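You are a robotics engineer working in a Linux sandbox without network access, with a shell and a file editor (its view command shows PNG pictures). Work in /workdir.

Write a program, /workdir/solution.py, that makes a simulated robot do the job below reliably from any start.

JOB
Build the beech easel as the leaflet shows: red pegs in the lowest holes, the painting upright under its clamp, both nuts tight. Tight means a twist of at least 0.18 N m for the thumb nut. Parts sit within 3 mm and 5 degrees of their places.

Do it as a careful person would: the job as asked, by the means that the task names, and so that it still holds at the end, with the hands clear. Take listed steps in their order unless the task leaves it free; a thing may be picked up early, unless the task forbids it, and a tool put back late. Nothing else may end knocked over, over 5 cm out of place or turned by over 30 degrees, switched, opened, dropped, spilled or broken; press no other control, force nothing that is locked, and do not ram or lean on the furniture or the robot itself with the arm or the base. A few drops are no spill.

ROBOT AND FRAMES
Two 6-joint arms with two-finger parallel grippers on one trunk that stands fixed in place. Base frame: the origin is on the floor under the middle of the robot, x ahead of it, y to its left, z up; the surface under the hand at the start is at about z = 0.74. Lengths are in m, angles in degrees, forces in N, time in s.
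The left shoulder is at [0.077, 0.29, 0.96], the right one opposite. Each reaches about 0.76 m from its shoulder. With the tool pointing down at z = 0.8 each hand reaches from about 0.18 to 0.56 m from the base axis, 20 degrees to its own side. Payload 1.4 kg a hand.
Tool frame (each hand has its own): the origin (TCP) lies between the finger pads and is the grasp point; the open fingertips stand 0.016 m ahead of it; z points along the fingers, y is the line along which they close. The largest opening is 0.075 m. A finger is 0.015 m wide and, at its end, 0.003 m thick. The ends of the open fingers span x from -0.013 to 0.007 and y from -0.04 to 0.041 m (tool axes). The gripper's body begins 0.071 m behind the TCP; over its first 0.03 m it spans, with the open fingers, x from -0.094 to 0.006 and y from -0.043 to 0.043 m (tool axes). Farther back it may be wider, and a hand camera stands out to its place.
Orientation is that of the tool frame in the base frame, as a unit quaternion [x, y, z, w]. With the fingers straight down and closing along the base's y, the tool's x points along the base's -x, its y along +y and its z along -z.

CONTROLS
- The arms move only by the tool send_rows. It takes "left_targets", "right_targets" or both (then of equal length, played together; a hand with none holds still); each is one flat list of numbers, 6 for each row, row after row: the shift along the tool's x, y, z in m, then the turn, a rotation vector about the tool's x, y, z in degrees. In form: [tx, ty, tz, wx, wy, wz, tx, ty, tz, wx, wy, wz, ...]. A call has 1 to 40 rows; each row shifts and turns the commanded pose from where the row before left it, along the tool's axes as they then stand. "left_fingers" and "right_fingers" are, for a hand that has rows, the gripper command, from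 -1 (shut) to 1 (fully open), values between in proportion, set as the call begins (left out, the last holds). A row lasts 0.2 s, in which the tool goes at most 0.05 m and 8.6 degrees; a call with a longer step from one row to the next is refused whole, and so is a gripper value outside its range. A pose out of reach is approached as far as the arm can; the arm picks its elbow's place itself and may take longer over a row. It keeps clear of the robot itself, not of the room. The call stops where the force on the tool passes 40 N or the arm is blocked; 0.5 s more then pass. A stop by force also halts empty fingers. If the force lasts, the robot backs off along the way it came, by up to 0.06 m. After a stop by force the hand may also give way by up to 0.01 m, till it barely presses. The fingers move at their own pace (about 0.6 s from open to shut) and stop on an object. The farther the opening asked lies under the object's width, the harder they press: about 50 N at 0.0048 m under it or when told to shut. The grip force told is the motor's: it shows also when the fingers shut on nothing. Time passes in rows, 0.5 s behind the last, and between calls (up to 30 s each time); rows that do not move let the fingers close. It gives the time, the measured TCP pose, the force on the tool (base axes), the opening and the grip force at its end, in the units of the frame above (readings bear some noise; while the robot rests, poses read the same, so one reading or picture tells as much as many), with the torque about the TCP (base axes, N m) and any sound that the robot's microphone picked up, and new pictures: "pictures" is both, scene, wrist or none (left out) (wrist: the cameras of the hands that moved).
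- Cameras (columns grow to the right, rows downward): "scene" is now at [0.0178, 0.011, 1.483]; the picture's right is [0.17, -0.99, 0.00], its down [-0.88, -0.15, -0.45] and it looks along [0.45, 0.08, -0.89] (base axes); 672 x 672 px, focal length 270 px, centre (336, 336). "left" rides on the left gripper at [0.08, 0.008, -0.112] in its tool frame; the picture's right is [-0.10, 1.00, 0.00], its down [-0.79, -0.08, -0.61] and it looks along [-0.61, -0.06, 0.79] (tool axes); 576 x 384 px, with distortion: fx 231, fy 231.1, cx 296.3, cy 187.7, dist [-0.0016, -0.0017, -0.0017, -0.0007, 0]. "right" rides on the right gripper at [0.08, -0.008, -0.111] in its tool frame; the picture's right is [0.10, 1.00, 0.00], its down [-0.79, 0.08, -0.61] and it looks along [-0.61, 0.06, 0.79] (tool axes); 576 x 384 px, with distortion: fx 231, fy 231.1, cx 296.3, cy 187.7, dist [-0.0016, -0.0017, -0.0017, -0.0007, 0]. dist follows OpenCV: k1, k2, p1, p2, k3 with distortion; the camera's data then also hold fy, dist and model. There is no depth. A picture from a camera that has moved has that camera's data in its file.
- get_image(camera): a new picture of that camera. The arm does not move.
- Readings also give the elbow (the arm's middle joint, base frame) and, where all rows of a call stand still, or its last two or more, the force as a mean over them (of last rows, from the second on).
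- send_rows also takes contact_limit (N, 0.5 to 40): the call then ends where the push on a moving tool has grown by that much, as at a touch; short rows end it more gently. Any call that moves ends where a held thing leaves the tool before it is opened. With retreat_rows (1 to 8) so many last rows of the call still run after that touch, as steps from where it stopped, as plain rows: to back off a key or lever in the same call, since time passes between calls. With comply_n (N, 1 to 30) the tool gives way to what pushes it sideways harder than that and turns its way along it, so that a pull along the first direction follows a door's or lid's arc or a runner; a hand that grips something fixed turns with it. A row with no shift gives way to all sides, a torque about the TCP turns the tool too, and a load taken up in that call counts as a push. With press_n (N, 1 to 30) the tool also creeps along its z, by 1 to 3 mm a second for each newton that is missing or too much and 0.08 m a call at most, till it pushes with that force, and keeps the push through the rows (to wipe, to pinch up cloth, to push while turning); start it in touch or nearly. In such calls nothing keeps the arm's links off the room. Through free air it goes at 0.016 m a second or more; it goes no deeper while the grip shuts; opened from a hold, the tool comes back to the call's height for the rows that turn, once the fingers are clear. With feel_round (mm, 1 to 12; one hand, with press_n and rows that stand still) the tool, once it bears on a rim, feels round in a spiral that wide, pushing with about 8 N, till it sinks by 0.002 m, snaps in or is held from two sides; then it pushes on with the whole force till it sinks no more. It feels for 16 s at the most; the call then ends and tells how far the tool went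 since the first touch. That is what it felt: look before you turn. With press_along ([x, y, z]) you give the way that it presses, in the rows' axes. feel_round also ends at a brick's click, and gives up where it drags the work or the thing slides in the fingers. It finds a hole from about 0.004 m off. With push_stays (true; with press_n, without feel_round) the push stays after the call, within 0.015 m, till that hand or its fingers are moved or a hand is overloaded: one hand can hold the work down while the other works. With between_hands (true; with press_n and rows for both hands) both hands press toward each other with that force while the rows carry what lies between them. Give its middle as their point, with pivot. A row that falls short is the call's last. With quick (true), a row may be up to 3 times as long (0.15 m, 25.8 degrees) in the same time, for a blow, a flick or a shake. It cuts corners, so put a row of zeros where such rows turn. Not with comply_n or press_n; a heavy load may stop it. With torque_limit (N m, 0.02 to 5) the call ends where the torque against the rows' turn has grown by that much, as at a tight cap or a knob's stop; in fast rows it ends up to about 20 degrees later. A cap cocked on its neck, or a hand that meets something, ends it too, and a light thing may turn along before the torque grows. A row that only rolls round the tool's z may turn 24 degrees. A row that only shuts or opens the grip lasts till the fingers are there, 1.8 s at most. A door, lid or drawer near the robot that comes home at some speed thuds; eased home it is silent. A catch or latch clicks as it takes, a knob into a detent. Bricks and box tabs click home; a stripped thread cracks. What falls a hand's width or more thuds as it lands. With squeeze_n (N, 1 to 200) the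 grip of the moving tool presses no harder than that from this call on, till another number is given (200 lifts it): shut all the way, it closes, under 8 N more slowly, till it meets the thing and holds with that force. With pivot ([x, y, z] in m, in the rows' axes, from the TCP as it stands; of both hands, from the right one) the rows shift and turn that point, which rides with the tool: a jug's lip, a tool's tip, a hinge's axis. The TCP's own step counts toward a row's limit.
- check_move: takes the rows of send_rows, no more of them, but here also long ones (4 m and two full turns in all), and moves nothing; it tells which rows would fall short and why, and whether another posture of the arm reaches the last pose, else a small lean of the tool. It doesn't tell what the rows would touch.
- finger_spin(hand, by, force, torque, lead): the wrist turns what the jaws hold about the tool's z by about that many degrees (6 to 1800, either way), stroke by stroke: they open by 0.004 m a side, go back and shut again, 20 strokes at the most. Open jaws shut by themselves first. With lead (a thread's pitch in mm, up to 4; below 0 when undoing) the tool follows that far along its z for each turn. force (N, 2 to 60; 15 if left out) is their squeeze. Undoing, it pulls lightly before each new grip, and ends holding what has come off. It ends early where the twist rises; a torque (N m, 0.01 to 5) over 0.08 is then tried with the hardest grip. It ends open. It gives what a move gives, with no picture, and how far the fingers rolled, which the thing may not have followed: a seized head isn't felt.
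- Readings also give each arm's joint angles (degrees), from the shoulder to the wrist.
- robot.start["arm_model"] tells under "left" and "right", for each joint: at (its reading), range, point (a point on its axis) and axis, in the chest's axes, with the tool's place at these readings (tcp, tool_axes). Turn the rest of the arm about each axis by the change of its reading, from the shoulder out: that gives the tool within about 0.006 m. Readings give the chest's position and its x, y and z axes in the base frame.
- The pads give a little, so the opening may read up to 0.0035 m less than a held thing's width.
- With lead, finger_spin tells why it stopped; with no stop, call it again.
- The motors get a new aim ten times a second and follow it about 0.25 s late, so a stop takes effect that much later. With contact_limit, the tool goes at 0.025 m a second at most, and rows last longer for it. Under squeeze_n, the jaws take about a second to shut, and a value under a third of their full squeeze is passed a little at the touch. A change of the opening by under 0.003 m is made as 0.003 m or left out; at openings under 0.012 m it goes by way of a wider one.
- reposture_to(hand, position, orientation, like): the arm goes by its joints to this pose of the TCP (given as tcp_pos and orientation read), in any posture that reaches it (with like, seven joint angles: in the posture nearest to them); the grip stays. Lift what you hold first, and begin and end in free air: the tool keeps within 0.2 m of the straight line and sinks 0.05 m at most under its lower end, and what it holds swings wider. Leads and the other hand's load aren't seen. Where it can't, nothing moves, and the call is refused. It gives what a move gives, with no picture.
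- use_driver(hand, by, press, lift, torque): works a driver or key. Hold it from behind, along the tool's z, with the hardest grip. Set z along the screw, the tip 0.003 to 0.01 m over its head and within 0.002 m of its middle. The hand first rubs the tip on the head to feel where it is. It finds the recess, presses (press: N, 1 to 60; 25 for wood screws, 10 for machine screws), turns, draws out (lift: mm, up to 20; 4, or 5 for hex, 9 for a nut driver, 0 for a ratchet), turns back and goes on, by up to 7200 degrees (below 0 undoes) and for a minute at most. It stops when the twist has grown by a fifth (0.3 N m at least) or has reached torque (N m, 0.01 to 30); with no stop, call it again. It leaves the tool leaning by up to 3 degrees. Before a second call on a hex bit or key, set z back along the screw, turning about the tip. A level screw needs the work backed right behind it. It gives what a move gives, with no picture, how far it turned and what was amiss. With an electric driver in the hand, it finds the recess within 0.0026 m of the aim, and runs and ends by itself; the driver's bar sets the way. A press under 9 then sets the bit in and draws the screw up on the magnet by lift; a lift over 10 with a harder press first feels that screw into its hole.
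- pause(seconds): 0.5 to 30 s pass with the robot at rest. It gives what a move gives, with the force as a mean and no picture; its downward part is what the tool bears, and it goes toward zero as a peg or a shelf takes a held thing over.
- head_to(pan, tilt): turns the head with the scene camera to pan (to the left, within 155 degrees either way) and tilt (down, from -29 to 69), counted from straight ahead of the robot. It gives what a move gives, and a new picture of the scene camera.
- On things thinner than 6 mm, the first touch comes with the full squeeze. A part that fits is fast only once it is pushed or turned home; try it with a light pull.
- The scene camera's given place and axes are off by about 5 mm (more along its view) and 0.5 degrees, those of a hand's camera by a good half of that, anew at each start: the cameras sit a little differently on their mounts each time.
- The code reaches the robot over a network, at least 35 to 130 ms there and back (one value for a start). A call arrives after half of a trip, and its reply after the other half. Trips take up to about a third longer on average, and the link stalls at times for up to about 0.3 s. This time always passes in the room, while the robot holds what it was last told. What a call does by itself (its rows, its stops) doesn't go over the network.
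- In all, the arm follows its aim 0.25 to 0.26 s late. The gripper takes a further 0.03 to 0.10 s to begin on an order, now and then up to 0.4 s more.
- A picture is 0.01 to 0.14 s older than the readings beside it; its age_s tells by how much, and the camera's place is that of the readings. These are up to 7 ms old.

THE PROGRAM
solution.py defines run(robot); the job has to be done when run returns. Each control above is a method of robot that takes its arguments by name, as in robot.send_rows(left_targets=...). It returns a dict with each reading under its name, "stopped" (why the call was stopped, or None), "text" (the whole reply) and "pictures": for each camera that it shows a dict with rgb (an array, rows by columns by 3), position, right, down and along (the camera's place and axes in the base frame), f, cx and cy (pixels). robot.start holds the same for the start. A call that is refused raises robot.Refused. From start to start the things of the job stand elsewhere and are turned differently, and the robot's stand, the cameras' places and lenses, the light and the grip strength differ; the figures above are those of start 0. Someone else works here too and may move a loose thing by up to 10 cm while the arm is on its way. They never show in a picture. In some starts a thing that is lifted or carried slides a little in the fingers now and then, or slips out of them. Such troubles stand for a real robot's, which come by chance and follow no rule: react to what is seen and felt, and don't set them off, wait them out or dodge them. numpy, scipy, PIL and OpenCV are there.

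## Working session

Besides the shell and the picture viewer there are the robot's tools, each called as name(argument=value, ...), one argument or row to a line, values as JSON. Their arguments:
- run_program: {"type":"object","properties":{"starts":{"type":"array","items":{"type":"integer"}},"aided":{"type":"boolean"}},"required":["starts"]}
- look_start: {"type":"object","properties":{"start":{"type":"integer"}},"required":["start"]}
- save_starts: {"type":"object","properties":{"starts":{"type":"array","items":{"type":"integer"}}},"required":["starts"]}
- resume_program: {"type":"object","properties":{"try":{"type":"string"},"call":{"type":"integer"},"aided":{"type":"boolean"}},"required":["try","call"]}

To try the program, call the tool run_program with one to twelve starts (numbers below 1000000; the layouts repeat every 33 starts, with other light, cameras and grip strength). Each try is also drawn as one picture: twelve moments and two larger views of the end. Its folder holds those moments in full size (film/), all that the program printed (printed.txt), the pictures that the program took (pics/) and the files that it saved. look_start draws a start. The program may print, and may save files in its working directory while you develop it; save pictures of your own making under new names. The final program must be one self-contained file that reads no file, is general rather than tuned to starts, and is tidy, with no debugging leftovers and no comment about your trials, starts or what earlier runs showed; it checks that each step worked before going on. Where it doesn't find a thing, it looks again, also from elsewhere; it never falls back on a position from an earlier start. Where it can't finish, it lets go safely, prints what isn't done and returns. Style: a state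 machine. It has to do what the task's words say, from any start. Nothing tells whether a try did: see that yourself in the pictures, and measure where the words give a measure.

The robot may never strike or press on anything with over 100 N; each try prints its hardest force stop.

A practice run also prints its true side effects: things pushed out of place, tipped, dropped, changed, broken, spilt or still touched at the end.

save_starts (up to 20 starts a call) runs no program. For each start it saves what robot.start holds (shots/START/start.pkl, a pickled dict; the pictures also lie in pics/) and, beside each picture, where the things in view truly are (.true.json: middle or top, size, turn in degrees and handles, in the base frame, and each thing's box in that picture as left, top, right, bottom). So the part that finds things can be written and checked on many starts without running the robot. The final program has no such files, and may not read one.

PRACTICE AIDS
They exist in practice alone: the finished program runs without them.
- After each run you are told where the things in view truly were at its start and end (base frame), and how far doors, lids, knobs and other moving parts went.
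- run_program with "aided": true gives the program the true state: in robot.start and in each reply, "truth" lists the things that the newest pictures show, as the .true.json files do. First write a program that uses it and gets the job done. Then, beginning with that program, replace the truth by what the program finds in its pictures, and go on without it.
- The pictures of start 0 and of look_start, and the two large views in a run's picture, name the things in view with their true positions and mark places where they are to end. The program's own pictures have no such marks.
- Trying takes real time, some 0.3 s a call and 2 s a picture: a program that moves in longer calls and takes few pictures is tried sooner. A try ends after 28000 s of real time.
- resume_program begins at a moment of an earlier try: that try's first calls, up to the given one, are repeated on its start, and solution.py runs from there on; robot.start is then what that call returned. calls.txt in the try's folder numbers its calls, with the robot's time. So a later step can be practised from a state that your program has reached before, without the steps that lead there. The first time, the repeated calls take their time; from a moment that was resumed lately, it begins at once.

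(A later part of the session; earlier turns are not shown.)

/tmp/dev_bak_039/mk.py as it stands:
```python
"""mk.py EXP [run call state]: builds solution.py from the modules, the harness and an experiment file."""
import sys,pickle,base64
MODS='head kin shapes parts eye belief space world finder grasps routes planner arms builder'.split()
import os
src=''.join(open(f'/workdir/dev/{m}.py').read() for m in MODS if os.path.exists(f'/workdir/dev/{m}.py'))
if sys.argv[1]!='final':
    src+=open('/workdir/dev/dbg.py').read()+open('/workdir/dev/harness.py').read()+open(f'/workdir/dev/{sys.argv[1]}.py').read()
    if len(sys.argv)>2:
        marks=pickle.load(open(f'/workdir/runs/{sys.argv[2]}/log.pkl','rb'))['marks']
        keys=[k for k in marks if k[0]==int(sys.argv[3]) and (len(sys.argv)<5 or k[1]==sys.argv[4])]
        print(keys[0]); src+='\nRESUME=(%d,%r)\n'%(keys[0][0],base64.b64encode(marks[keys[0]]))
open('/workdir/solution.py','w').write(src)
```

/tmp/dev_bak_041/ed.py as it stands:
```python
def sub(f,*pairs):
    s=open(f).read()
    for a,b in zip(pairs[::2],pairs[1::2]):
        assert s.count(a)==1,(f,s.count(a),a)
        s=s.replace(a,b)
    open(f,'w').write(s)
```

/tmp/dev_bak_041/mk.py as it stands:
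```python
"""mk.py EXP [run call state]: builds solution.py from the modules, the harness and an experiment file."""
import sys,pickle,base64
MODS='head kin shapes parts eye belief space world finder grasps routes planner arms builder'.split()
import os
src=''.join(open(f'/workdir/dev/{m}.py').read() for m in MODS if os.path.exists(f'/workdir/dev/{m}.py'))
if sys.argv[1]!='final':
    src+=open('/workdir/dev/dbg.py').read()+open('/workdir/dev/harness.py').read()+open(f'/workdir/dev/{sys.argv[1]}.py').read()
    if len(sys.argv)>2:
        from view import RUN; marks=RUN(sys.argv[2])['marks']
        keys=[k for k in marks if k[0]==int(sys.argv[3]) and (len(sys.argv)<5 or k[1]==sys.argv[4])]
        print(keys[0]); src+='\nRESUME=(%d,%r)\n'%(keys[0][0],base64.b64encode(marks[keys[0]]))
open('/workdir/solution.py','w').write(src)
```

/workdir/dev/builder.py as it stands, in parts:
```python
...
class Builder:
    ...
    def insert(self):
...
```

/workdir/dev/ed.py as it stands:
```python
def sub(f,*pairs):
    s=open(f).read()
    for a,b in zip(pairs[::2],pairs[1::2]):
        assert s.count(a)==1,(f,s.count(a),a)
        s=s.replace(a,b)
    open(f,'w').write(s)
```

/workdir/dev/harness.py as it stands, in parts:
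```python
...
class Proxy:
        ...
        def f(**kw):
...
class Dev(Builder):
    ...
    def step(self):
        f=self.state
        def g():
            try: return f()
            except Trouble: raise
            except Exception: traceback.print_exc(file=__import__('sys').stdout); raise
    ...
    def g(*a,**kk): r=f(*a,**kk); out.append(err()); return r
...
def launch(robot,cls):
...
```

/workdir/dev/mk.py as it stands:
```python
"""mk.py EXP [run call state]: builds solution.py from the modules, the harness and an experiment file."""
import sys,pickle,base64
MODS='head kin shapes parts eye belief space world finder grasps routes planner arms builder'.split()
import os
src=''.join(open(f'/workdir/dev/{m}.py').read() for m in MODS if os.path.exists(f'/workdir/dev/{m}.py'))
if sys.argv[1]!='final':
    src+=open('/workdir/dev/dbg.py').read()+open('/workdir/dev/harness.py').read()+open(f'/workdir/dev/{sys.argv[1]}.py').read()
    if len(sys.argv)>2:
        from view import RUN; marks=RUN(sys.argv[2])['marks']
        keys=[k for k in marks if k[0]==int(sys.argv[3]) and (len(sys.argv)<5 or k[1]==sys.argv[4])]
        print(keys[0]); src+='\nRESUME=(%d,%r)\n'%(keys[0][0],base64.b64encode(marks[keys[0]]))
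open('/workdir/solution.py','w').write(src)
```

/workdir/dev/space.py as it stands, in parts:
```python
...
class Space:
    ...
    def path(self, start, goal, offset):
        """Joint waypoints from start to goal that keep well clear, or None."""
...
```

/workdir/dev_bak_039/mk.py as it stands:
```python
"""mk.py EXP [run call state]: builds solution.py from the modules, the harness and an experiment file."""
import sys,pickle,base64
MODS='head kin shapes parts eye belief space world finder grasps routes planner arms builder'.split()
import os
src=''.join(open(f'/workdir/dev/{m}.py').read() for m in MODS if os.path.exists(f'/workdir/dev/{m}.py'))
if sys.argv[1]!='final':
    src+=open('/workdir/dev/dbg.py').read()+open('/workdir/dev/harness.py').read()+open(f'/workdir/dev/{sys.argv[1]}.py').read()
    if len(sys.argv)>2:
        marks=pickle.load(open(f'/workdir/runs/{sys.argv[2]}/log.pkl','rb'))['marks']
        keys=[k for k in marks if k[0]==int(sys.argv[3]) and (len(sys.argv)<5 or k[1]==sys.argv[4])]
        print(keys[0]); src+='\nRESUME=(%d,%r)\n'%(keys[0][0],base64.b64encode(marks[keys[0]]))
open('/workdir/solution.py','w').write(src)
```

run_program(
  starts=[0,4,5,15,16,17,18,19,20,21,22,23],
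  aided=true,
)

```text
start 0: the program ran to its end; ended at 27 s after 11 calls; force stops 0; side effects: none; picture: runs/042_start0/film.png
truly, at the start (base frame, m): easel sill middle [0.465, -0.088, 0.754], turned 79.0 degrees; easel foot middle [0.364, 0.382, 0.754], turned -140.0 degrees; easel foot middle [0.373, -0.097, 0.754], turned -171.0 degrees; dipper rail middle [0.264, -0.058, 0.754], turned -69.0 degrees; dipper cup middle [0.3, -0.282, 0.757], turned -91.0 degrees; easel upright middle [0.495, 0.245, 0.752], turned -91.0 degrees; ledge peg middle [0.3, 0.157, 0.748], turned -100.0 degrees; easel upright middle [0.496, 0.285, 0.752], turned -90.0 degrees; ledge peg middle [0.343, 0.198, 0.748], turned -107.0 degrees; easel ledge middle [0.613, -0.152, 0.751], turned 174.0 degrees; small canvas painting middle [0.595, 0.383, 0.79], turned -51.0 degrees; canvas clamp middle [0.425, -0.281, 0.751], turned -1.0 degrees; head rail middle [0.471, 0.126, 0.746], turned 130.0 degrees; thumb nut middle [0.552, -0.073, 0.749], turned -55.0 degrees; thumb nut middle [0.545, -0.253, 0.749], turned -137.0 degrees
truly, at the end (base frame, m): easel sill middle [0.465, -0.088, 0.754], turned 79.0 degrees; easel foot middle [0.364, 0.382, 0.754], turned -140.0 degrees; easel foot middle [0.373, -0.097, 0.754], turned -171.0 degrees; dipper rail middle [0.264, -0.058, 0.754], turned -69.0 degrees; dipper cup middle [0.3, -0.282, 0.757], turned -91.0 degrees; easel upright middle [0.495, 0.245, 0.752], turned -91.0 degrees; ledge peg middle [0.3, 0.157, 0.748], turned -100.0 degrees; easel upright middle [0.496, 0.285, 0.752], turned -90.0 degrees; ledge peg middle [0.343, 0.198, 0.748], turned -107.0 degrees; easel ledge middle [0.613,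 -0.152, 0.751], turned 174.0 degrees; small canvas painting middle [0.595, 0.383, 0.79], turned -51.0 degrees; canvas clamp middle [0.425, -0.281, 0.751], turned -1.0 degrees; head rail middle [0.471, 0.126, 0.746], turned 130.0 degrees; thumb nut middle [0.552, -0.073, 0.749], turned -55.0 degrees; thumb nut middle [0.545, -0.253, 0.749], turned -137.0 degrees
Trouble: Can't get local object 'Dev.step.<locals>.g'.
Traceback (most recent call last):
Trouble: Can't get local object 'Dev.step.<locals>.g'.
Traceback (most recent call last):
Trouble: Can't get local object 'Dev.step.<locals>.g'.
Traceback (most recent call last):
Trouble: Can't get local object 'Dev.step.<locals>.g'.
WALL 23 cpu 1 {'call': 7, 'pic': 15}

start 4: the program ran to its end; ended at 27 s after 11 calls; force stops 0; side effects: none; picture: runs/042_start4/film.png
truly, at the start (base frame, m): easel sill middle [0.597, -0.085, 0.754], turned -110.0 degrees; easel foot middle [0.503, 0.067, 0.754], turned 100.0 degrees; easel foot middle [0.45, -0.229, 0.754], turned -124.0 degrees; dipper rail middle [0.303, -0.104, 0.754], turned -87.0 degrees; dipper cup middle [0.255, -0.224, 0.757], turned -88.0 degrees; easel upright middle [0.496, 0.135, 0.752], turned -93.0 degrees; ledge peg middle [0.302, 0.033, 0.748], turned -101.0 degrees; easel upright middle [0.53, 0.19, 0.752], turned -86.0 degrees; ledge peg middle [0.382, 0.057, 0.748], turned -86.0 degrees; easel ledge middle [0.582, -0.339, 0.751], turned 178.0 degrees; small canvas painting middle [0.549, 0.259, 0.79], turned -6.0 degrees; canvas clamp middle [0.44, -0.085, 0.751], turned -29.0 degrees; head rail middle [0.322, 0.274, 0.746], turned 110.0 degrees; thumb nut middle [0.386, -0.398, 0.749], turned 50.0 degrees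; thumb nut middle [0.325, -0.365, 0.749], turned -4.0 degrees
truly, at the end (base frame, m): easel sill middle [0.597, -0.085, 0.754], turned -110.0 degrees; easel foot middle [0.503, 0.067, 0.754], turned 100.0 degrees; easel foot middle [0.45, -0.229, 0.754], turned -124.0 degrees; dipper rail middle [0.303, -0.104, 0.754], turned -87.0 degrees; dipper cup middle [0.255, -0.224, 0.757], turned -88.0 degrees; easel upright middle [0.496, 0.135, 0.752], turned -93.0 degrees; ledge peg middle [0.302, 0.033, 0.748], turned -101.0 degrees; easel upright middle [0.53, 0.19, 0.752], turned -86.0 degrees; ledge peg middle [0.382, 0.057, 0.748], turned -86.0 degrees; easel ledge middle [0.582, -0.339, 0.751], turned 178.0 degrees; small canvas painting middle [0.549, 0.259, 0.79], turned -6.0 degrees; canvas clamp middle [0.44, -0.085, 0.751], turned -29.0 degrees; head rail middle [0.322, 0.274, 0.746], turned 110.0 degrees; thumb nut middle [0.386, -0.398, 0.749], turned 50.0 degrees; thumb nut middle [0.325, -0.365, 0.749], turned -4.0 degrees
Trouble: Can't get local object 'Dev.step.<locals>.g'.
Traceback (most recent call last):
Trouble: Can't get local object 'Dev.step.<locals>.g'.
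Traceback (most recent call last):
Trouble: Can't get local object 'Dev.step.<locals>.g'.
Traceback (most recent call last):
Trouble: Can't get local object 'Dev.step.<locals>.g'.
WALL 36 cpu 1 {'call': 11, 'pic': 25}

start 5: the program ran to its end; ended at 26 s after 11 calls; force stops 0; side effects: none; picture: runs/042_start5/film.png
truly, at the start (base frame, m): easel sill middle [0.407, -0.035, 0.754], turned 49.0 degrees; easel foot middle [0.387, 0.123, 0.754], turned -102.0 degrees; easel foot middle [0.558, 0.078, 0.754], turned -27.0 degrees; dipper rail middle [0.276, -0.018, 0.754], turned -94.0 degrees; dipper cup middle [0.353, -0.294, 0.757], turned -133.0 degrees; easel upright middle [0.468, 0.191, 0.752], turned -88.0 degrees; ledge peg middle [0.296, 0.23, 0.748], turned -74.0 degrees; easel upright middle [0.53, 0.232, 0.752], turned -90.0 degrees; ledge peg middle [0.261, 0.162, 0.748], turned -92.0 degrees; easel ledge middle [0.525, -0.239, 0.751], turned 19.0 degrees; small canvas painting middle [0.341, 0.348, 0.79], turned -8.0 degrees; canvas clamp middle [0.47, -0.402, 0.751], turned 25.0 degrees; head rail middle [0.563, 0.315, 0.746], turned 1.0 degrees; thumb nut middle [0.526, -0.101, 0.749], turned 2.0 degrees; thumb nut middle [0.383, -0.159, 0.749], turned -32.0 degrees
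truly, at the end (base frame, m): easel sill middle [0.407, -0.035, 0.754], turned 49.0 degrees; easel foot middle [0.387, 0.123, 0.754], turned -102.0 degrees; easel foot middle [0.558, 0.078, 0.754], turned -27.0 degrees; dipper rail middle [0.276, -0.018, 0.754], turned -94.0 degrees; dipper cup middle [0.353, -0.294, 0.757], turned -133.0 degrees; easel upright middle [0.468, 0.191, 0.752], turned -88.0 degrees; ledge peg middle [0.296, 0.23, 0.748], turned -74.0 degrees; easel upright middle [0.53, 0.232, 0.752], turned -90.0 degrees; ledge peg middle [0.261, 0.162, 0.748], turned -92.0 degrees; easel ledge middle [0.525, -0.239, 0.751], turned 19.0 degrees; small canvas painting middle [0.341, 0.348, 0.79], turned -8.0 degrees; canvas clamp middle [0.47, -0.402, 0.751], turned 25.0 degrees; head rail middle [0.563, 0.315, 0.746], turned 1.0 degrees; thumb nut middle [0.526, -0.101, 0.749], turned 2.0 degrees; thumb nut middle [0.383, -0.159, 0.749], turned -32.0 degrees
Trouble: Can't get local object 'Dev.step.<locals>.g'.
Traceback (most recent call last):
Trouble: Can't get local object 'Dev.step.<locals>.g'.
Traceback (most recent call last):
Trouble: Can't get local object 'Dev.step.<locals>.g'.
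Traceback (most recent call last):
Trouble: Can't get local object 'Dev.step.<locals>.g'.
WALL 31 cpu 1 {'call': 9, 'pic': 20}

start 15: the program ran to its end; ended at 27 s after 11 calls; force stops 0; side effects: none; picture: runs/042_start15/film.png
truly, at the start (base frame, m): easel sill middle [0.521, -0.013, 0.754], turned 170.0 degrees; easel foot middle [0.544, -0.145, 0.754], turned -48.0 degrees; easel foot middle [0.429, -0.189, 0.754], turned 0.0 degrees; dipper rail middle [0.322, -0.197, 0.754], turned -87.0 degrees; dipper cup middle [0.41, -0.406, 0.757], turned 100.0 degrees; easel upright middle [0.44, 0.069, 0.752], turned -79.0 degrees; ledge peg middle [0.238, 0.041, 0.748], turned -100.0 degrees; easel upright middle [0.428, 0.137, 0.752], turned -87.0 degrees; ledge peg middle [0.264, 0.117, 0.748], turned -104.0 degrees; easel ledge middle [0.288, -0.44, 0.751], turned -69.0 degrees; small canvas painting middle [0.402, 0.302, 0.79], turned -6.0 degrees; canvas clamp middle [0.523, -0.381, 0.751], turned -122.0 degrees; head rail middle [0.475, 0.212, 0.746], turned 20.0 degrees; thumb nut middle [0.287, -0.016, 0.749], turned 128.0 degrees; thumb nut middle [0.397, -0.499, 0.749], turned 114.0 degrees
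truly, at the end (base frame, m): easel sill middle [0.521, -0.013, 0.754], turned 170.0 degrees; easel foot middle [0.544, -0.145, 0.754], turned -48.0 degrees; easel foot middle [0.429, -0.189, 0.754], turned 0.0 degrees; dipper rail middle [0.322, -0.197, 0.754], turned -87.0 degrees; dipper cup middle [0.41, -0.406, 0.757], turned 100.0 degrees; easel upright middle [0.44, 0.069, 0.752], turned -79.0 degrees; ledge peg middle [0.238, 0.041, 0.748], turned -100.0 degrees; easel upright middle [0.428, 0.137, 0.752], turned -87.0 degrees; ledge peg middle [0.264, 0.117, 0.748], turned -104.0 degrees; easel ledge middle [0.288, -0.44, 0.751], turned -69.0 degrees; small canvas painting middle [0.402, 0.302, 0.79], turned -6.0 degrees; canvas clamp middle [0.523, -0.381, 0.751], turned -122.0 degrees; head rail middle [0.475, 0.212, 0.746], turned 20.0 degrees; thumb nut middle [0.287, -0.016, 0.749], turned 128.0 degrees; thumb nut middle [0.397, -0.499, 0.749], turned 114.0 degrees
Trouble: Can't get local object 'Dev.step.<locals>.g'.
Traceback (most recent call last):
Trouble: Can't get local object 'Dev.step.<locals>.g'.
Traceback (most recent call last):
Trouble: Can't get local object 'Dev.step.<locals>.g'.
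Traceback (most recent call last):
Trouble: Can't get local object 'Dev.step.<locals>.g'.
WALL 32 cpu 1 {'call': 10, 'pic': 20}

start 16: the program ran to its end; ended at 27 s after 11 calls; force stops 0; side effects: none; picture: runs/042_start16/film.png
truly, at the start (base frame, m): easel sill middle [0.429, -0.157, 0.754], turned 89.0 degrees; easel foot middle [0.453, 0.017, 0.754], turned 102.0 degrees; easel foot middle [0.288, -0.007, 0.754], turned 173.0 degrees; dipper rail middle [0.529, -0.132, 0.754], turned 63.0 degrees; dipper cup middle [0.387, -0.347, 0.757], turned -132.0 degrees; easel upright middle [0.401, 0.144, 0.752], turned -92.0 degrees; ledge peg middle [0.229, 0.093, 0.748], turned -79.0 degrees; easel upright middle [0.396, 0.185, 0.752], turned -90.0 degrees; ledge peg middle [0.214, 0.151, 0.748], turned -112.0 degrees; easel ledge middle [0.303, -0.23, 0.751], turned -24.0 degrees; small canvas painting middle [0.331, 0.345, 0.79], turned -35.0 degrees; canvas clamp middle [0.528, -0.371, 0.751], turned 131.0 degrees; head rail middle [0.475, 0.247, 0.746], turned -11.0 degrees; thumb nut middle [0.188, -0.077, 0.749], turned 108.0 degrees; thumb nut middle [0.348, -0.055, 0.749], turned -59.0 degrees; leaflet middle [0.72, -0.043, 0.873], turned -91.0 degrees
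truly, at the end (base frame, m): easel sill middle [0.429, -0.157, 0.754], turned 89.0 degrees; easel foot middle [0.453, 0.017, 0.754], turned 102.0 degrees; easel foot middle [0.288, -0.007, 0.754], turned 173.0 degrees; dipper rail middle [0.529, -0.132, 0.754], turned 63.0 degrees; dipper cup middle [0.387, -0.347, 0.757], turned -132.0 degrees; easel upright middle [0.401, 0.144, 0.752], turned -92.0 degrees; ledge peg middle [0.229, 0.093, 0.748], turned -79.0 degrees; easel upright middle [0.396, 0.185, 0.752], turned -90.0 degrees; ledge peg middle [0.214, 0.151, 0.748], turned -112.0 degrees; easel ledge middle [0.303, -0.23, 0.751], turned -24.0 degrees; small canvas painting middle [0.331, 0.345, 0.79], turned -35.0 degrees; canvas clamp middle [0.528, -0.371, 0.751], turned 131.0 degrees; head rail middle [0.475, 0.247, 0.746], turned -11.0 degrees; thumb nut middle [0.188, -0.077, 0.749], turned 108.0 degrees; thumb nut middle [0.348, -0.055, 0.749], turned -59.0 degrees
Trouble: Can't get local object 'Dev.step.<locals>.g'.
Traceback (most recent call last):
Trouble: Can't get local object 'Dev.step.<locals>.g'.
Traceback (most recent call last):
Trouble: Can't get local object 'Dev.step.<locals>.g'.
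Traceback (most recent call last):
Trouble: Can't get local object 'Dev.step.<locals>.g'.
WALL 34 cpu 1 {'call': 11, 'pic': 22}

start 17: the program ran to its end; ended at 26 s after 11 calls; force stops 0; side effects: none; picture: runs/042_start17/film.png
truly, at the start (base frame, m): easel sill middle [0.509, 0.05, 0.754], turned 23.0 degrees; easel foot middle [0.667, -0.053, 0.754], turned -176.0 degrees; easel foot middle [0.532, -0.166, 0.754], turned 86.0 degrees; dipper rail middle [0.462, -0.09, 0.754], turned -175.0 degrees; dipper cup middle [0.426, -0.26, 0.757], turned -149.0 degrees; easel upright middle [0.558, 0.161, 0.752], turned -107.0 degrees; ledge peg middle [0.357, 0.106, 0.748], turned -97.0 degrees; easel upright middle [0.553, 0.266, 0.752], turned -96.0 degrees; ledge peg middle [0.394, 0.264, 0.748], turned -82.0 degrees; easel ledge middle [0.555, -0.245, 0.751], turned 0.0 degrees; small canvas painting middle [0.691, 0.378, 0.79], turned -14.0 degrees; canvas clamp middle [0.568, -0.399, 0.751], turned 1.0 degrees; head rail middle [0.443, 0.398, 0.746], turned 125.0 degrees; thumb nut middle [0.444, -0.379, 0.749], turned -43.0 degrees; thumb nut middle [0.337, -0.078, 0.749], turned -137.0 degrees
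truly, at the end (base frame, m): easel sill middle [0.509, 0.05, 0.754], turned 23.0 degrees; easel foot middle [0.667, -0.053, 0.754], turned -176.0 degrees; easel foot middle [0.532, -0.166, 0.754], turned 86.0 degrees; dipper rail middle [0.462, -0.09, 0.754], turned -175.0 degrees; dipper cup middle [0.426, -0.26, 0.757], turned -149.0 degrees; easel upright middle [0.558, 0.161, 0.752], turned -107.0 degrees; ledge peg middle [0.357, 0.106, 0.748], turned -97.0 degrees; easel upright middle [0.553, 0.266, 0.752], turned -96.0 degrees; ledge peg middle [0.394, 0.264, 0.748], turned -82.0 degrees; easel ledge middle [0.555, -0.245, 0.751], turned 0.0 degrees; small canvas painting middle [0.691, 0.378, 0.79], turned -14.0 degrees; canvas clamp middle [0.568, -0.399, 0.751], turned 1.0 degrees; head rail middle [0.443, 0.398, 0.746], turned 125.0 degrees; thumb nut middle [0.444, -0.379, 0.749], turned -43.0 degrees; thumb nut middle [0.337, -0.078, 0.749], turned -137.0 degrees
Trouble: Can't get local object 'Dev.step.<locals>.g'.
Traceback (most recent call last):
Trouble: Can't get local object 'Dev.step.<locals>.g'.
Traceback (most recent call last):
Trouble: Can't get local object 'Dev.step.<locals>.g'.
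Traceback (most recent call last):
Trouble: Can't get local object 'Dev.step.<locals>.g'.
WALL 28 cpu 1 {'call': 8, 'pic': 19}

start 18: the program ran to its end; ended at 27 s after 11 calls; force stops 0; side effects: none; picture: runs/042_start18/film.png
truly, at the start (base frame, m): easel sill middle [0.38, -0.153, 0.754], turned -85.0 degrees; easel foot middle [0.567, 0.23, 0.754], turned 103.0 degrees; easel foot middle [0.322, -0.442, 0.754], turned 73.0 degrees; dipper rail middle [0.461, 0.022, 0.754], turned 179.0 degrees; dipper cup middle [0.258, -0.215, 0.757], turned 142.0 degrees; easel upright middle [0.499, 0.102, 0.752], turned -92.0 degrees; ledge peg middle [0.236, -0.006, 0.748], turned -93.0 degrees; easel upright middle [0.466, 0.151, 0.752], turned -87.0 degrees; ledge peg middle [0.374, 0.219, 0.748], turned -123.0 degrees; easel ledge middle [0.553, -0.291, 0.751], turned 22.0 degrees; small canvas painting middle [0.407, 0.323, 0.79], turned -61.0 degrees; canvas clamp middle [0.529, -0.089, 0.751], turned 24.0 degrees; head rail middle [0.262, 0.272, 0.746], turned 67.0 degrees; thumb nut middle [0.287, -0.154, 0.749], turned 153.0 degrees; thumb nut middle [0.315, 0.005, 0.749], turned -93.0 degrees
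truly, at the end (base frame, m): easel sill middle [0.38, -0.153, 0.754], turned -85.0 degrees; easel foot middle [0.567, 0.23, 0.754], turned 103.0 degrees; easel foot middle [0.322, -0.442, 0.754], turned 73.0 degrees; dipper rail middle [0.461, 0.022, 0.754], turned 179.0 degrees; dipper cup middle [0.258, -0.215, 0.757], turned 142.0 degrees; ledge peg middle [0.236, -0.006, 0.748], turned -93.0 degrees; easel upright middle [0.466, 0.151, 0.752], turned -87.0 degrees; ledge peg middle [0.374, 0.219, 0.748], turned -123.0 degrees; easel ledge middle [0.553, -0.291, 0.751], turned 22.0 degrees; small canvas painting middle [0.407, 0.323, 0.79], turned -61.0 degrees; canvas clamp middle [0.529, -0.089, 0.751], turned 24.0 degrees; head rail middle [0.262, 0.272, 0.746], turned 67.0 degrees; thumb nut middle [0.287, -0.154, 0.749], turned 153.0 degrees; thumb nut middle [0.315, 0.005, 0.749], turned -93.0 degrees
Trouble: Can't get local object 'Dev.step.<locals>.g'.
Traceback (most recent call last):
Trouble: Can't get local object 'Dev.step.<locals>.g'.
Traceback (most recent call last):
Trouble: Can't get local object 'Dev.step.<locals>.g'.
Traceback (most recent call last):
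Trouble: Can't get local object 'Dev.step.<locals>.g'.
WALL 23 cpu 1 {'call': 7, 'pic': 14}

start 19: the program ran to its end; ended at 26 s after 11 calls; force stops 0; side effects: none; picture: runs/042_start19/film.png
truly, at the start (base frame, m): easel sill middle [0.684, -0.163, 0.754], turned 88.0 degrees; easel foot middle [0.637, 0.407, 0.754], turned -71.0 degrees; easel foot middle [0.317, -0.088, 0.754], turned 11.0 degrees; dipper rail middle [0.459, -0.109, 0.754], turned -22.0 degrees; dipper cup middle [0.429, 0.097, 0.757], turned 136.0 degrees; easel upright middle [0.604, 0.073, 0.752], turned -65.0 degrees; ledge peg middle [0.326, 0.087, 0.748], turned -71.0 degrees; easel upright middle [0.585, 0.177, 0.752], turned -82.0 degrees; ledge peg middle [0.385, 0.032, 0.748], turned -60.0 degrees; easel ledge middle [0.541, -0.268, 0.751], turned -2.0 degrees; small canvas painting middle [0.67, 0.271, 0.79], turned 3.0 degrees; canvas clamp middle [0.699, -0.422, 0.751], turned -93.0 degrees; head rail middle [0.418, 0.242, 0.746], turned -6.0 degrees; thumb nut middle [0.321, -0.222, 0.749], turned -119.0 degrees; thumb nut middle [0.453, -0.389, 0.749], turned 178.0 degrees
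truly, at the end (base frame, m): easel sill middle [0.684, -0.163, 0.754], turned 88.0 degrees; easel foot middle [0.637, 0.407, 0.754], turned -71.0 degrees; easel foot middle [0.317, -0.088, 0.754], turned 11.0 degrees; dipper rail middle [0.459, -0.109, 0.754], turned -22.0 degrees; dipper cup middle [0.429, 0.097, 0.757], turned 136.0 degrees; easel upright middle [0.604, 0.073, 0.752], turned -65.0 degrees; ledge peg middle [0.326, 0.087, 0.748], turned -71.0 degrees; easel upright middle [0.585, 0.177, 0.752], turned -82.0 degrees; ledge peg middle [0.385, 0.032, 0.748], turned -60.0 degrees; easel ledge middle [0.541, -0.268, 0.751], turned -2.0 degrees; small canvas painting middle [0.67, 0.271, 0.79], turned 3.0 degrees; canvas clamp middle [0.699, -0.422, 0.751], turned -93.0 degrees; head rail middle [0.418, 0.242, 0.746], turned -6.0 degrees; thumb nut middle [0.321, -0.222, 0.749], turned -119.0 degrees; thumb nut middle [0.453, -0.389, 0.749], turned 178.0 degrees
Trouble: Can't get local object 'Dev.step.<locals>.g'.
Traceback (most recent call last):
Trouble: Can't get local object 'Dev.step.<locals>.g'.
Traceback (most recent call last):
Trouble: Can't get local object 'Dev.step.<locals>.g'.
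Traceback (most recent call last):
Trouble: Can't get local object 'Dev.step.<locals>.g'.
WALL 31 cpu 1 {'call': 9, 'pic': 21}

start 20: the program ran to its end; ended at 27 s after 11 calls; force stops 0; side effects: none; picture: runs/042_start20/film.png
truly, at the start (base frame, m): easel sill middle [0.525, -0.054, 0.754], turned -99.0 degrees; easel foot middle [0.441, -0.102, 0.754], turned 12.0 degrees; easel foot middle [0.381, -0.22, 0.754], turned -88.0 degrees; dipper rail middle [0.3, -0.034, 0.754], turned 44.0 degrees; dipper cup middle [0.285, -0.417, 0.757], turned 71.0 degrees; easel upright middle [0.425, 0.111, 0.752], turned -105.0 degrees; ledge peg middle [0.262, 0.08, 0.748], turned -70.0 degrees; easel upright middle [0.397, 0.193, 0.752], turned -87.0 degrees; ledge peg middle [0.224, 0.137, 0.748], turned -76.0 degrees; easel ledge middle [0.424, -0.309, 0.751], turned -10.0 degrees; small canvas painting middle [0.394, 0.303, 0.79], turned -17.0 degrees; canvas clamp middle [0.464, -0.406, 0.751], turned -3.0 degrees; head rail middle [0.434, 0.241, 0.746], turned 3.0 degrees; thumb nut middle [0.59, -0.202, 0.749], turned 50.0 degrees; thumb nut middle [0.267, -0.274, 0.749], turned -33.0 degrees
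truly, at the end (base frame, m): easel sill middle [0.525, -0.054, 0.754], turned -99.0 degrees; easel foot middle [0.441, -0.102, 0.754], turned 12.0 degrees; easel foot middle [0.381, -0.22, 0.754], turned -88.0 degrees; dipper rail middle [0.3, -0.034, 0.754], turned 44.0 degrees; dipper cup middle [0.285, -0.417, 0.757], turned 71.0 degrees; easel upright middle [0.425, 0.111, 0.752], turned -105.0 degrees; ledge peg middle [0.262, 0.08, 0.748], turned -70.0 degrees; easel upright middle [0.397, 0.193, 0.752], turned -87.0 degrees; ledge peg middle [0.224, 0.137, 0.748], turned -76.0 degrees; easel ledge middle [0.424, -0.309, 0.751], turned -10.0 degrees; small canvas painting middle [0.394, 0.303, 0.79], turned -17.0 degrees; canvas clamp middle [0.464, -0.406, 0.751], turned -3.0 degrees; head rail middle [0.434, 0.241, 0.746], turned 3.0 degrees; thumb nut middle [0.59, -0.202, 0.749], turned 50.0 degrees; thumb nut middle [0.267, -0.274, 0.749], turned -33.0 degrees
Trouble: Can't get local object 'Dev.step.<locals>.g'.
Traceback (most recent call last):
Trouble: Can't get local object 'Dev.step.<locals>.g'.
Traceback (most recent call last):
Trouble: Can't get local object 'Dev.step.<locals>.g'.
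Traceback (most recent call last):
Trouble: Can't get local object 'Dev.step.<locals>.g'.
WALL 24 cpu 1 {'call': 7, 'pic': 15}

start 21: the program ran to its end; ended at 26 s after 11 calls; force stops 0; side effects: none; picture: runs/042_start21/film.png
truly, at the start (base frame, m): easel sill middle [0.525, -0.05, 0.754], turned 97.0 degrees; easel foot middle [0.538, 0.108, 0.754], turned -100.0 degrees; easel foot middle [0.626, -0.145, 0.754], turned 174.0 degrees; dipper rail middle [0.383, -0.077, 0.754], turned 170.0 degrees; dipper cup middle [0.439, 0.016, 0.757], turned 102.0 degrees; easel upright middle [0.571, 0.174, 0.752], turned -89.0 degrees; ledge peg middle [0.333, 0.025, 0.748], turned -81.0 degrees; easel upright middle [0.572, 0.232, 0.752], turned -91.0 degrees; ledge peg middle [0.354, 0.268, 0.748], turned -100.0 degrees; easel ledge middle [0.413, -0.246, 0.751], turned 102.0 degrees; small canvas painting middle [0.614, 0.368, 0.79], turned -16.0 degrees; canvas clamp middle [0.552, -0.439, 0.751], turned -171.0 degrees; head rail middle [0.546, 0.285, 0.746], turned -4.0 degrees; thumb nut middle [0.289, -0.204, 0.749], turned -56.0 degrees
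truly, at the end (base frame, m): easel sill middle [0.525, -0.05, 0.754], turned 97.0 degrees; easel foot middle [0.538, 0.108, 0.754], turned -100.0 degrees; easel foot middle [0.626, -0.145, 0.754], turned 174.0 degrees; dipper rail middle [0.383, -0.077, 0.754], turned 170.0 degrees; dipper cup middle [0.439, 0.016, 0.757], turned 102.0 degrees; easel upright middle [0.571, 0.174, 0.752], turned -89.0 degrees; ledge peg middle [0.333, 0.025, 0.748], turned -81.0 degrees; easel upright middle [0.572, 0.232, 0.752], turned -91.0 degrees; ledge peg middle [0.354, 0.268, 0.748], turned -100.0 degrees; easel ledge middle [0.413, -0.246, 0.751], turned 102.0 degrees; small canvas painting middle [0.614, 0.368, 0.79], turned -16.0 degrees; canvas clamp middle [0.552, -0.439, 0.751], turned -171.0 degrees; head rail middle [0.546, 0.285, 0.746], turned -4.0 degrees; thumb nut middle [0.289, -0.204, 0.749], turned -56.0 degrees; thumb nut middle [0.516, -0.301, 0.749], turned -130.0 degrees
Trouble: Can't get local object 'Dev.step.<locals>.g'.
Traceback (most recent call last):
Trouble: Can't get local object 'Dev.step.<locals>.g'.
Traceback (most recent call last):
Trouble: Can't get local object 'Dev.step.<locals>.g'.
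Traceback (most recent call last):
Trouble: Can't get local object 'Dev.step.<locals>.g'.
WALL 37 cpu 1 {'call': 10, 'pic': 26}

start 22: the program ran to its end; ended at 27 s after 11 calls; force stops 0; side effects: none; picture: runs/042_start22/film.png
truly, at the start (base frame, m): easel sill middle [0.486, -0.075, 0.754], turned -50.0 degrees; easel foot middle [0.441, 0.065, 0.754], turned -86.0 degrees; easel foot middle [0.237, -0.22, 0.754], turned -81.0 degrees; dipper rail middle [0.214, -0.035, 0.754], turned 72.0 degrees; dipper cup middle [0.371, -0.01, 0.757], turned 141.0 degrees; easel upright middle [0.426, 0.122, 0.752], turned -88.0 degrees; ledge peg middle [0.258, 0.092, 0.748], turned -83.0 degrees; easel upright middle [0.462, 0.209, 0.752], turned -99.0 degrees; ledge peg middle [0.294, 0.178, 0.748], turned -113.0 degrees; easel ledge middle [0.441, -0.243, 0.751], turned -4.0 degrees; small canvas painting middle [0.467, 0.316, 0.79], turned -20.0 degrees; canvas clamp middle [0.535, -0.371, 0.751], turned 140.0 degrees; head rail middle [0.256, 0.327, 0.746], turned -71.0 degrees; thumb nut middle [0.229, -0.386, 0.749], turned -172.0 degrees; thumb nut middle [0.199, -0.307, 0.749], turned -115.0 degrees; leaflet middle [0.702, -0.051, 0.873], turned -93.0 degrees
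truly, at the end (base frame, m): easel sill middle [0.486, -0.075, 0.754], turned -50.0 degrees; easel foot middle [0.441, 0.065, 0.754], turned -86.0 degrees; easel foot middle [0.237, -0.22, 0.754], turned -81.0 degrees; dipper rail middle [0.214, -0.035, 0.754], turned 72.0 degrees; dipper cup middle [0.371, -0.01, 0.757], turned 141.0 degrees; easel upright middle [0.426, 0.122, 0.752], turned -88.0 degrees; ledge peg middle [0.258, 0.092, 0.748], turned -83.0 degrees; easel upright middle [0.462, 0.209, 0.752], turned -99.0 degrees; ledge peg middle [0.294, 0.178, 0.748], turned -113.0 degrees; easel ledge middle [0.441, -0.243, 0.751], turned -4.0 degrees; small canvas painting middle [0.467, 0.316, 0.79], turned -20.0 degrees; canvas clamp middle [0.535, -0.371, 0.751], turned 140.0 degrees; head rail middle [0.256, 0.327, 0.746], turned -71.0 degrees; thumb nut middle [0.229, -0.386, 0.749], turned -172.0 degrees; thumb nut middle [0.199, -0.307, 0.749], turned -115.0 degrees
Trouble: Can't get local object 'Dev.step.<locals>.g'.
Traceback (most recent call last):
Trouble: Can't get local object 'Dev.step.<locals>.g'.
Traceback (most recent call last):
Trouble: Can't get local object 'Dev.step.<locals>.g'.
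Traceback (most recent call last):
Trouble: Can't get local object 'Dev.step.<locals>.g'.
WALL 25 cpu 1 {'call': 9, 'pic': 15}

start 23: the program ran to its end; ended at 25 s after 11 calls; force stops 0; side effects: none; picture: runs/042_start23/film.png
truly, at the start (base frame, m): easel sill middle [0.555, 0.108, 0.754], turned 12.0 degrees; easel foot middle [0.552, 0.184, 0.754], turned -93.0 degrees; easel foot middle [0.662, -0.348, 0.754], turned 111.0 degrees; dipper rail middle [0.381, 0.053, 0.754], turned 105.0 degrees; dipper cup middle [0.546, -0.189, 0.757], turned -83.0 degrees; easel upright middle [0.542, 0.24, 0.752], turned -87.0 degrees; ledge peg middle [0.386, 0.176, 0.748], turned -111.0 degrees; easel upright middle [0.55, 0.289, 0.752], turned -94.0 degrees; ledge peg middle [0.355, 0.216, 0.748], turned -97.0 degrees; easel ledge middle [0.56, -0.082, 0.751], turned 148.0 degrees; small canvas painting middle [0.559, 0.425, 0.79], turned -22.0 degrees; canvas clamp middle [0.661, -0.255, 0.751], turned -180.0 degrees; head rail middle [0.448, 0.354, 0.746], turned -2.0 degrees; thumb nut middle [0.394, -0.169, 0.749], turned -53.0 degrees; thumb nut middle [0.433, -0.226, 0.749], turned -36.0 degrees
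truly, at the end (base frame, m): easel sill middle [0.555, 0.108, 0.754], turned 12.0 degrees; easel foot middle [0.552, 0.184, 0.754], turned -93.0 degrees; easel foot middle [0.662, -0.348, 0.754], turned 111.0 degrees; dipper rail middle [0.381, 0.053, 0.754], turned 105.0 degrees; dipper cup middle [0.546, -0.189, 0.757], turned -83.0 degrees; easel upright middle [0.542, 0.24, 0.752], turned -87.0 degrees; ledge peg middle [0.386, 0.176, 0.748], turned -111.0 degrees; easel upright middle [0.55, 0.289, 0.752], turned -94.0 degrees; ledge peg middle [0.355, 0.216, 0.748], turned -97.0 degrees; easel ledge middle [0.56, -0.082, 0.751], turned 148.0 degrees; small canvas painting middle [0.559, 0.425, 0.79], turned -22.0 degrees; canvas clamp middle [0.661, -0.255, 0.751], turned -180.0 degrees; head rail middle [0.448, 0.354, 0.746], turned -2.0 degrees; thumb nut middle [0.394, -0.169, 0.749], turned -53.0 degrees; thumb nut middle [0.433, -0.226, 0.749], turned -36.0 degrees
Trouble: Can't get local object 'Dev.step.<locals>.g'.
Traceback (most recent call last):
Trouble: Can't get local object 'Dev.step.<locals>.g'.
Traceback (most recent call last):
Trouble: Can't get local object 'Dev.step.<locals>.g'.
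Traceback (most recent call last):
Trouble: Can't get local object 'Dev.step.<locals>.g'.
WALL 32 cpu 1 {'call': 9, 'pic': 21}
```

```bash
cd /workdir/dev; cat > /tmp/e.py <<'EOF'
import sys; sys.path.insert(0,'/workdir/dev')
from ed import sub
sub('harness.py',"""        def g():
            try: return f()""","""        def g():
            self.state=f
            try: return f()""")
EOF
python3 /tmp/e.py; cat > e12.py <<'EOF'
class E(Dev):
    TROUBLES=5; MAXTIME=5400; MAXCALLS=25
def run(robot): launch(robot,E)
EOF
python3 mk.py e12; rm -rf ../runs/042_*
```

```text
(no output)
```

run_program(
  starts=[0],
  aided=true,
)

```text
start 0: the program ran to its end; ended at 113 s after 29 calls; force stops 0; side effects: ea tray is still touched; picture: runs/043_start0/film.png
truly, at the start (base frame, m): easel sill middle [0.465, -0.088, 0.754], turned 79.0 degrees; easel foot middle [0.364, 0.382, 0.754], turned -140.0 degrees; easel foot middle [0.373, -0.097, 0.754], turned -171.0 degrees; dipper rail middle [0.264, -0.058, 0.754], turned -69.0 degrees; dipper cup middle [0.3, -0.282, 0.757], turned -91.0 degrees; easel upright middle [0.495, 0.245, 0.752], turned -91.0 degrees; ledge peg middle [0.3, 0.157, 0.748], turned -100.0 degrees; easel upright middle [0.496, 0.285, 0.752], turned -90.0 degrees; ledge peg middle [0.343, 0.198, 0.748], turned -107.0 degrees; easel ledge middle [0.613, -0.152, 0.751], turned 174.0 degrees; small canvas painting middle [0.595, 0.383, 0.79], turned -51.0 degrees; canvas clamp middle [0.425, -0.281, 0.751], turned -1.0 degrees; head rail middle [0.471, 0.126, 0.746], turned 130.0 degrees; thumb nut middle [0.552, -0.073, 0.749], turned -55.0 degrees; thumb nut middle [0.545, -0.253, 0.749], turned -137.0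 degrees
truly, at the end (base frame, m): easel sill middle [0.465, -0.088, 0.754], turned 79.0 degrees; easel foot middle [0.364, 0.382, 0.754], turned -140.0 degrees; easel foot middle [0.343, 0.067, 0.754], turned 60.0 degrees; dipper rail middle [0.344, -0.425, 0.755], turned 60.0 degrees; dipper cup middle [0.3, -0.282, 0.757], turned -91.0 degrees; easel upright middle [0.495, 0.245, 0.752], turned -91.0 degrees; ledge peg middle [0.3, 0.157, 0.748], turned -100.0 degrees; easel upright middle [0.496, 0.285, 0.752], turned -90.0 degrees; ledge peg middle [0.343, 0.198, 0.748], turned -107.0 degrees; easel ledge middle [0.613, -0.152, 0.751], turned 174.0 degrees; small canvas painting middle [0.595, 0.383, 0.79], turned -51.0 degrees; canvas clamp middle [0.425, -0.281, 0.751], turned -1.0 degrees; head rail middle [0.471, 0.126, 0.746], turned 130.0 degrees; thumb nut middle [0.552, -0.073, 0.749], turned -55.0 degrees; thumb nut middle [0.545, -0.253, 0.749], turned -137.0 degrees
CAP
WALL 119 cpu 31 {'call': 50, 'pic': 38}
```

```bash
cd /workdir; python3 dev/mk.py e1
```

```text
(no output)
```

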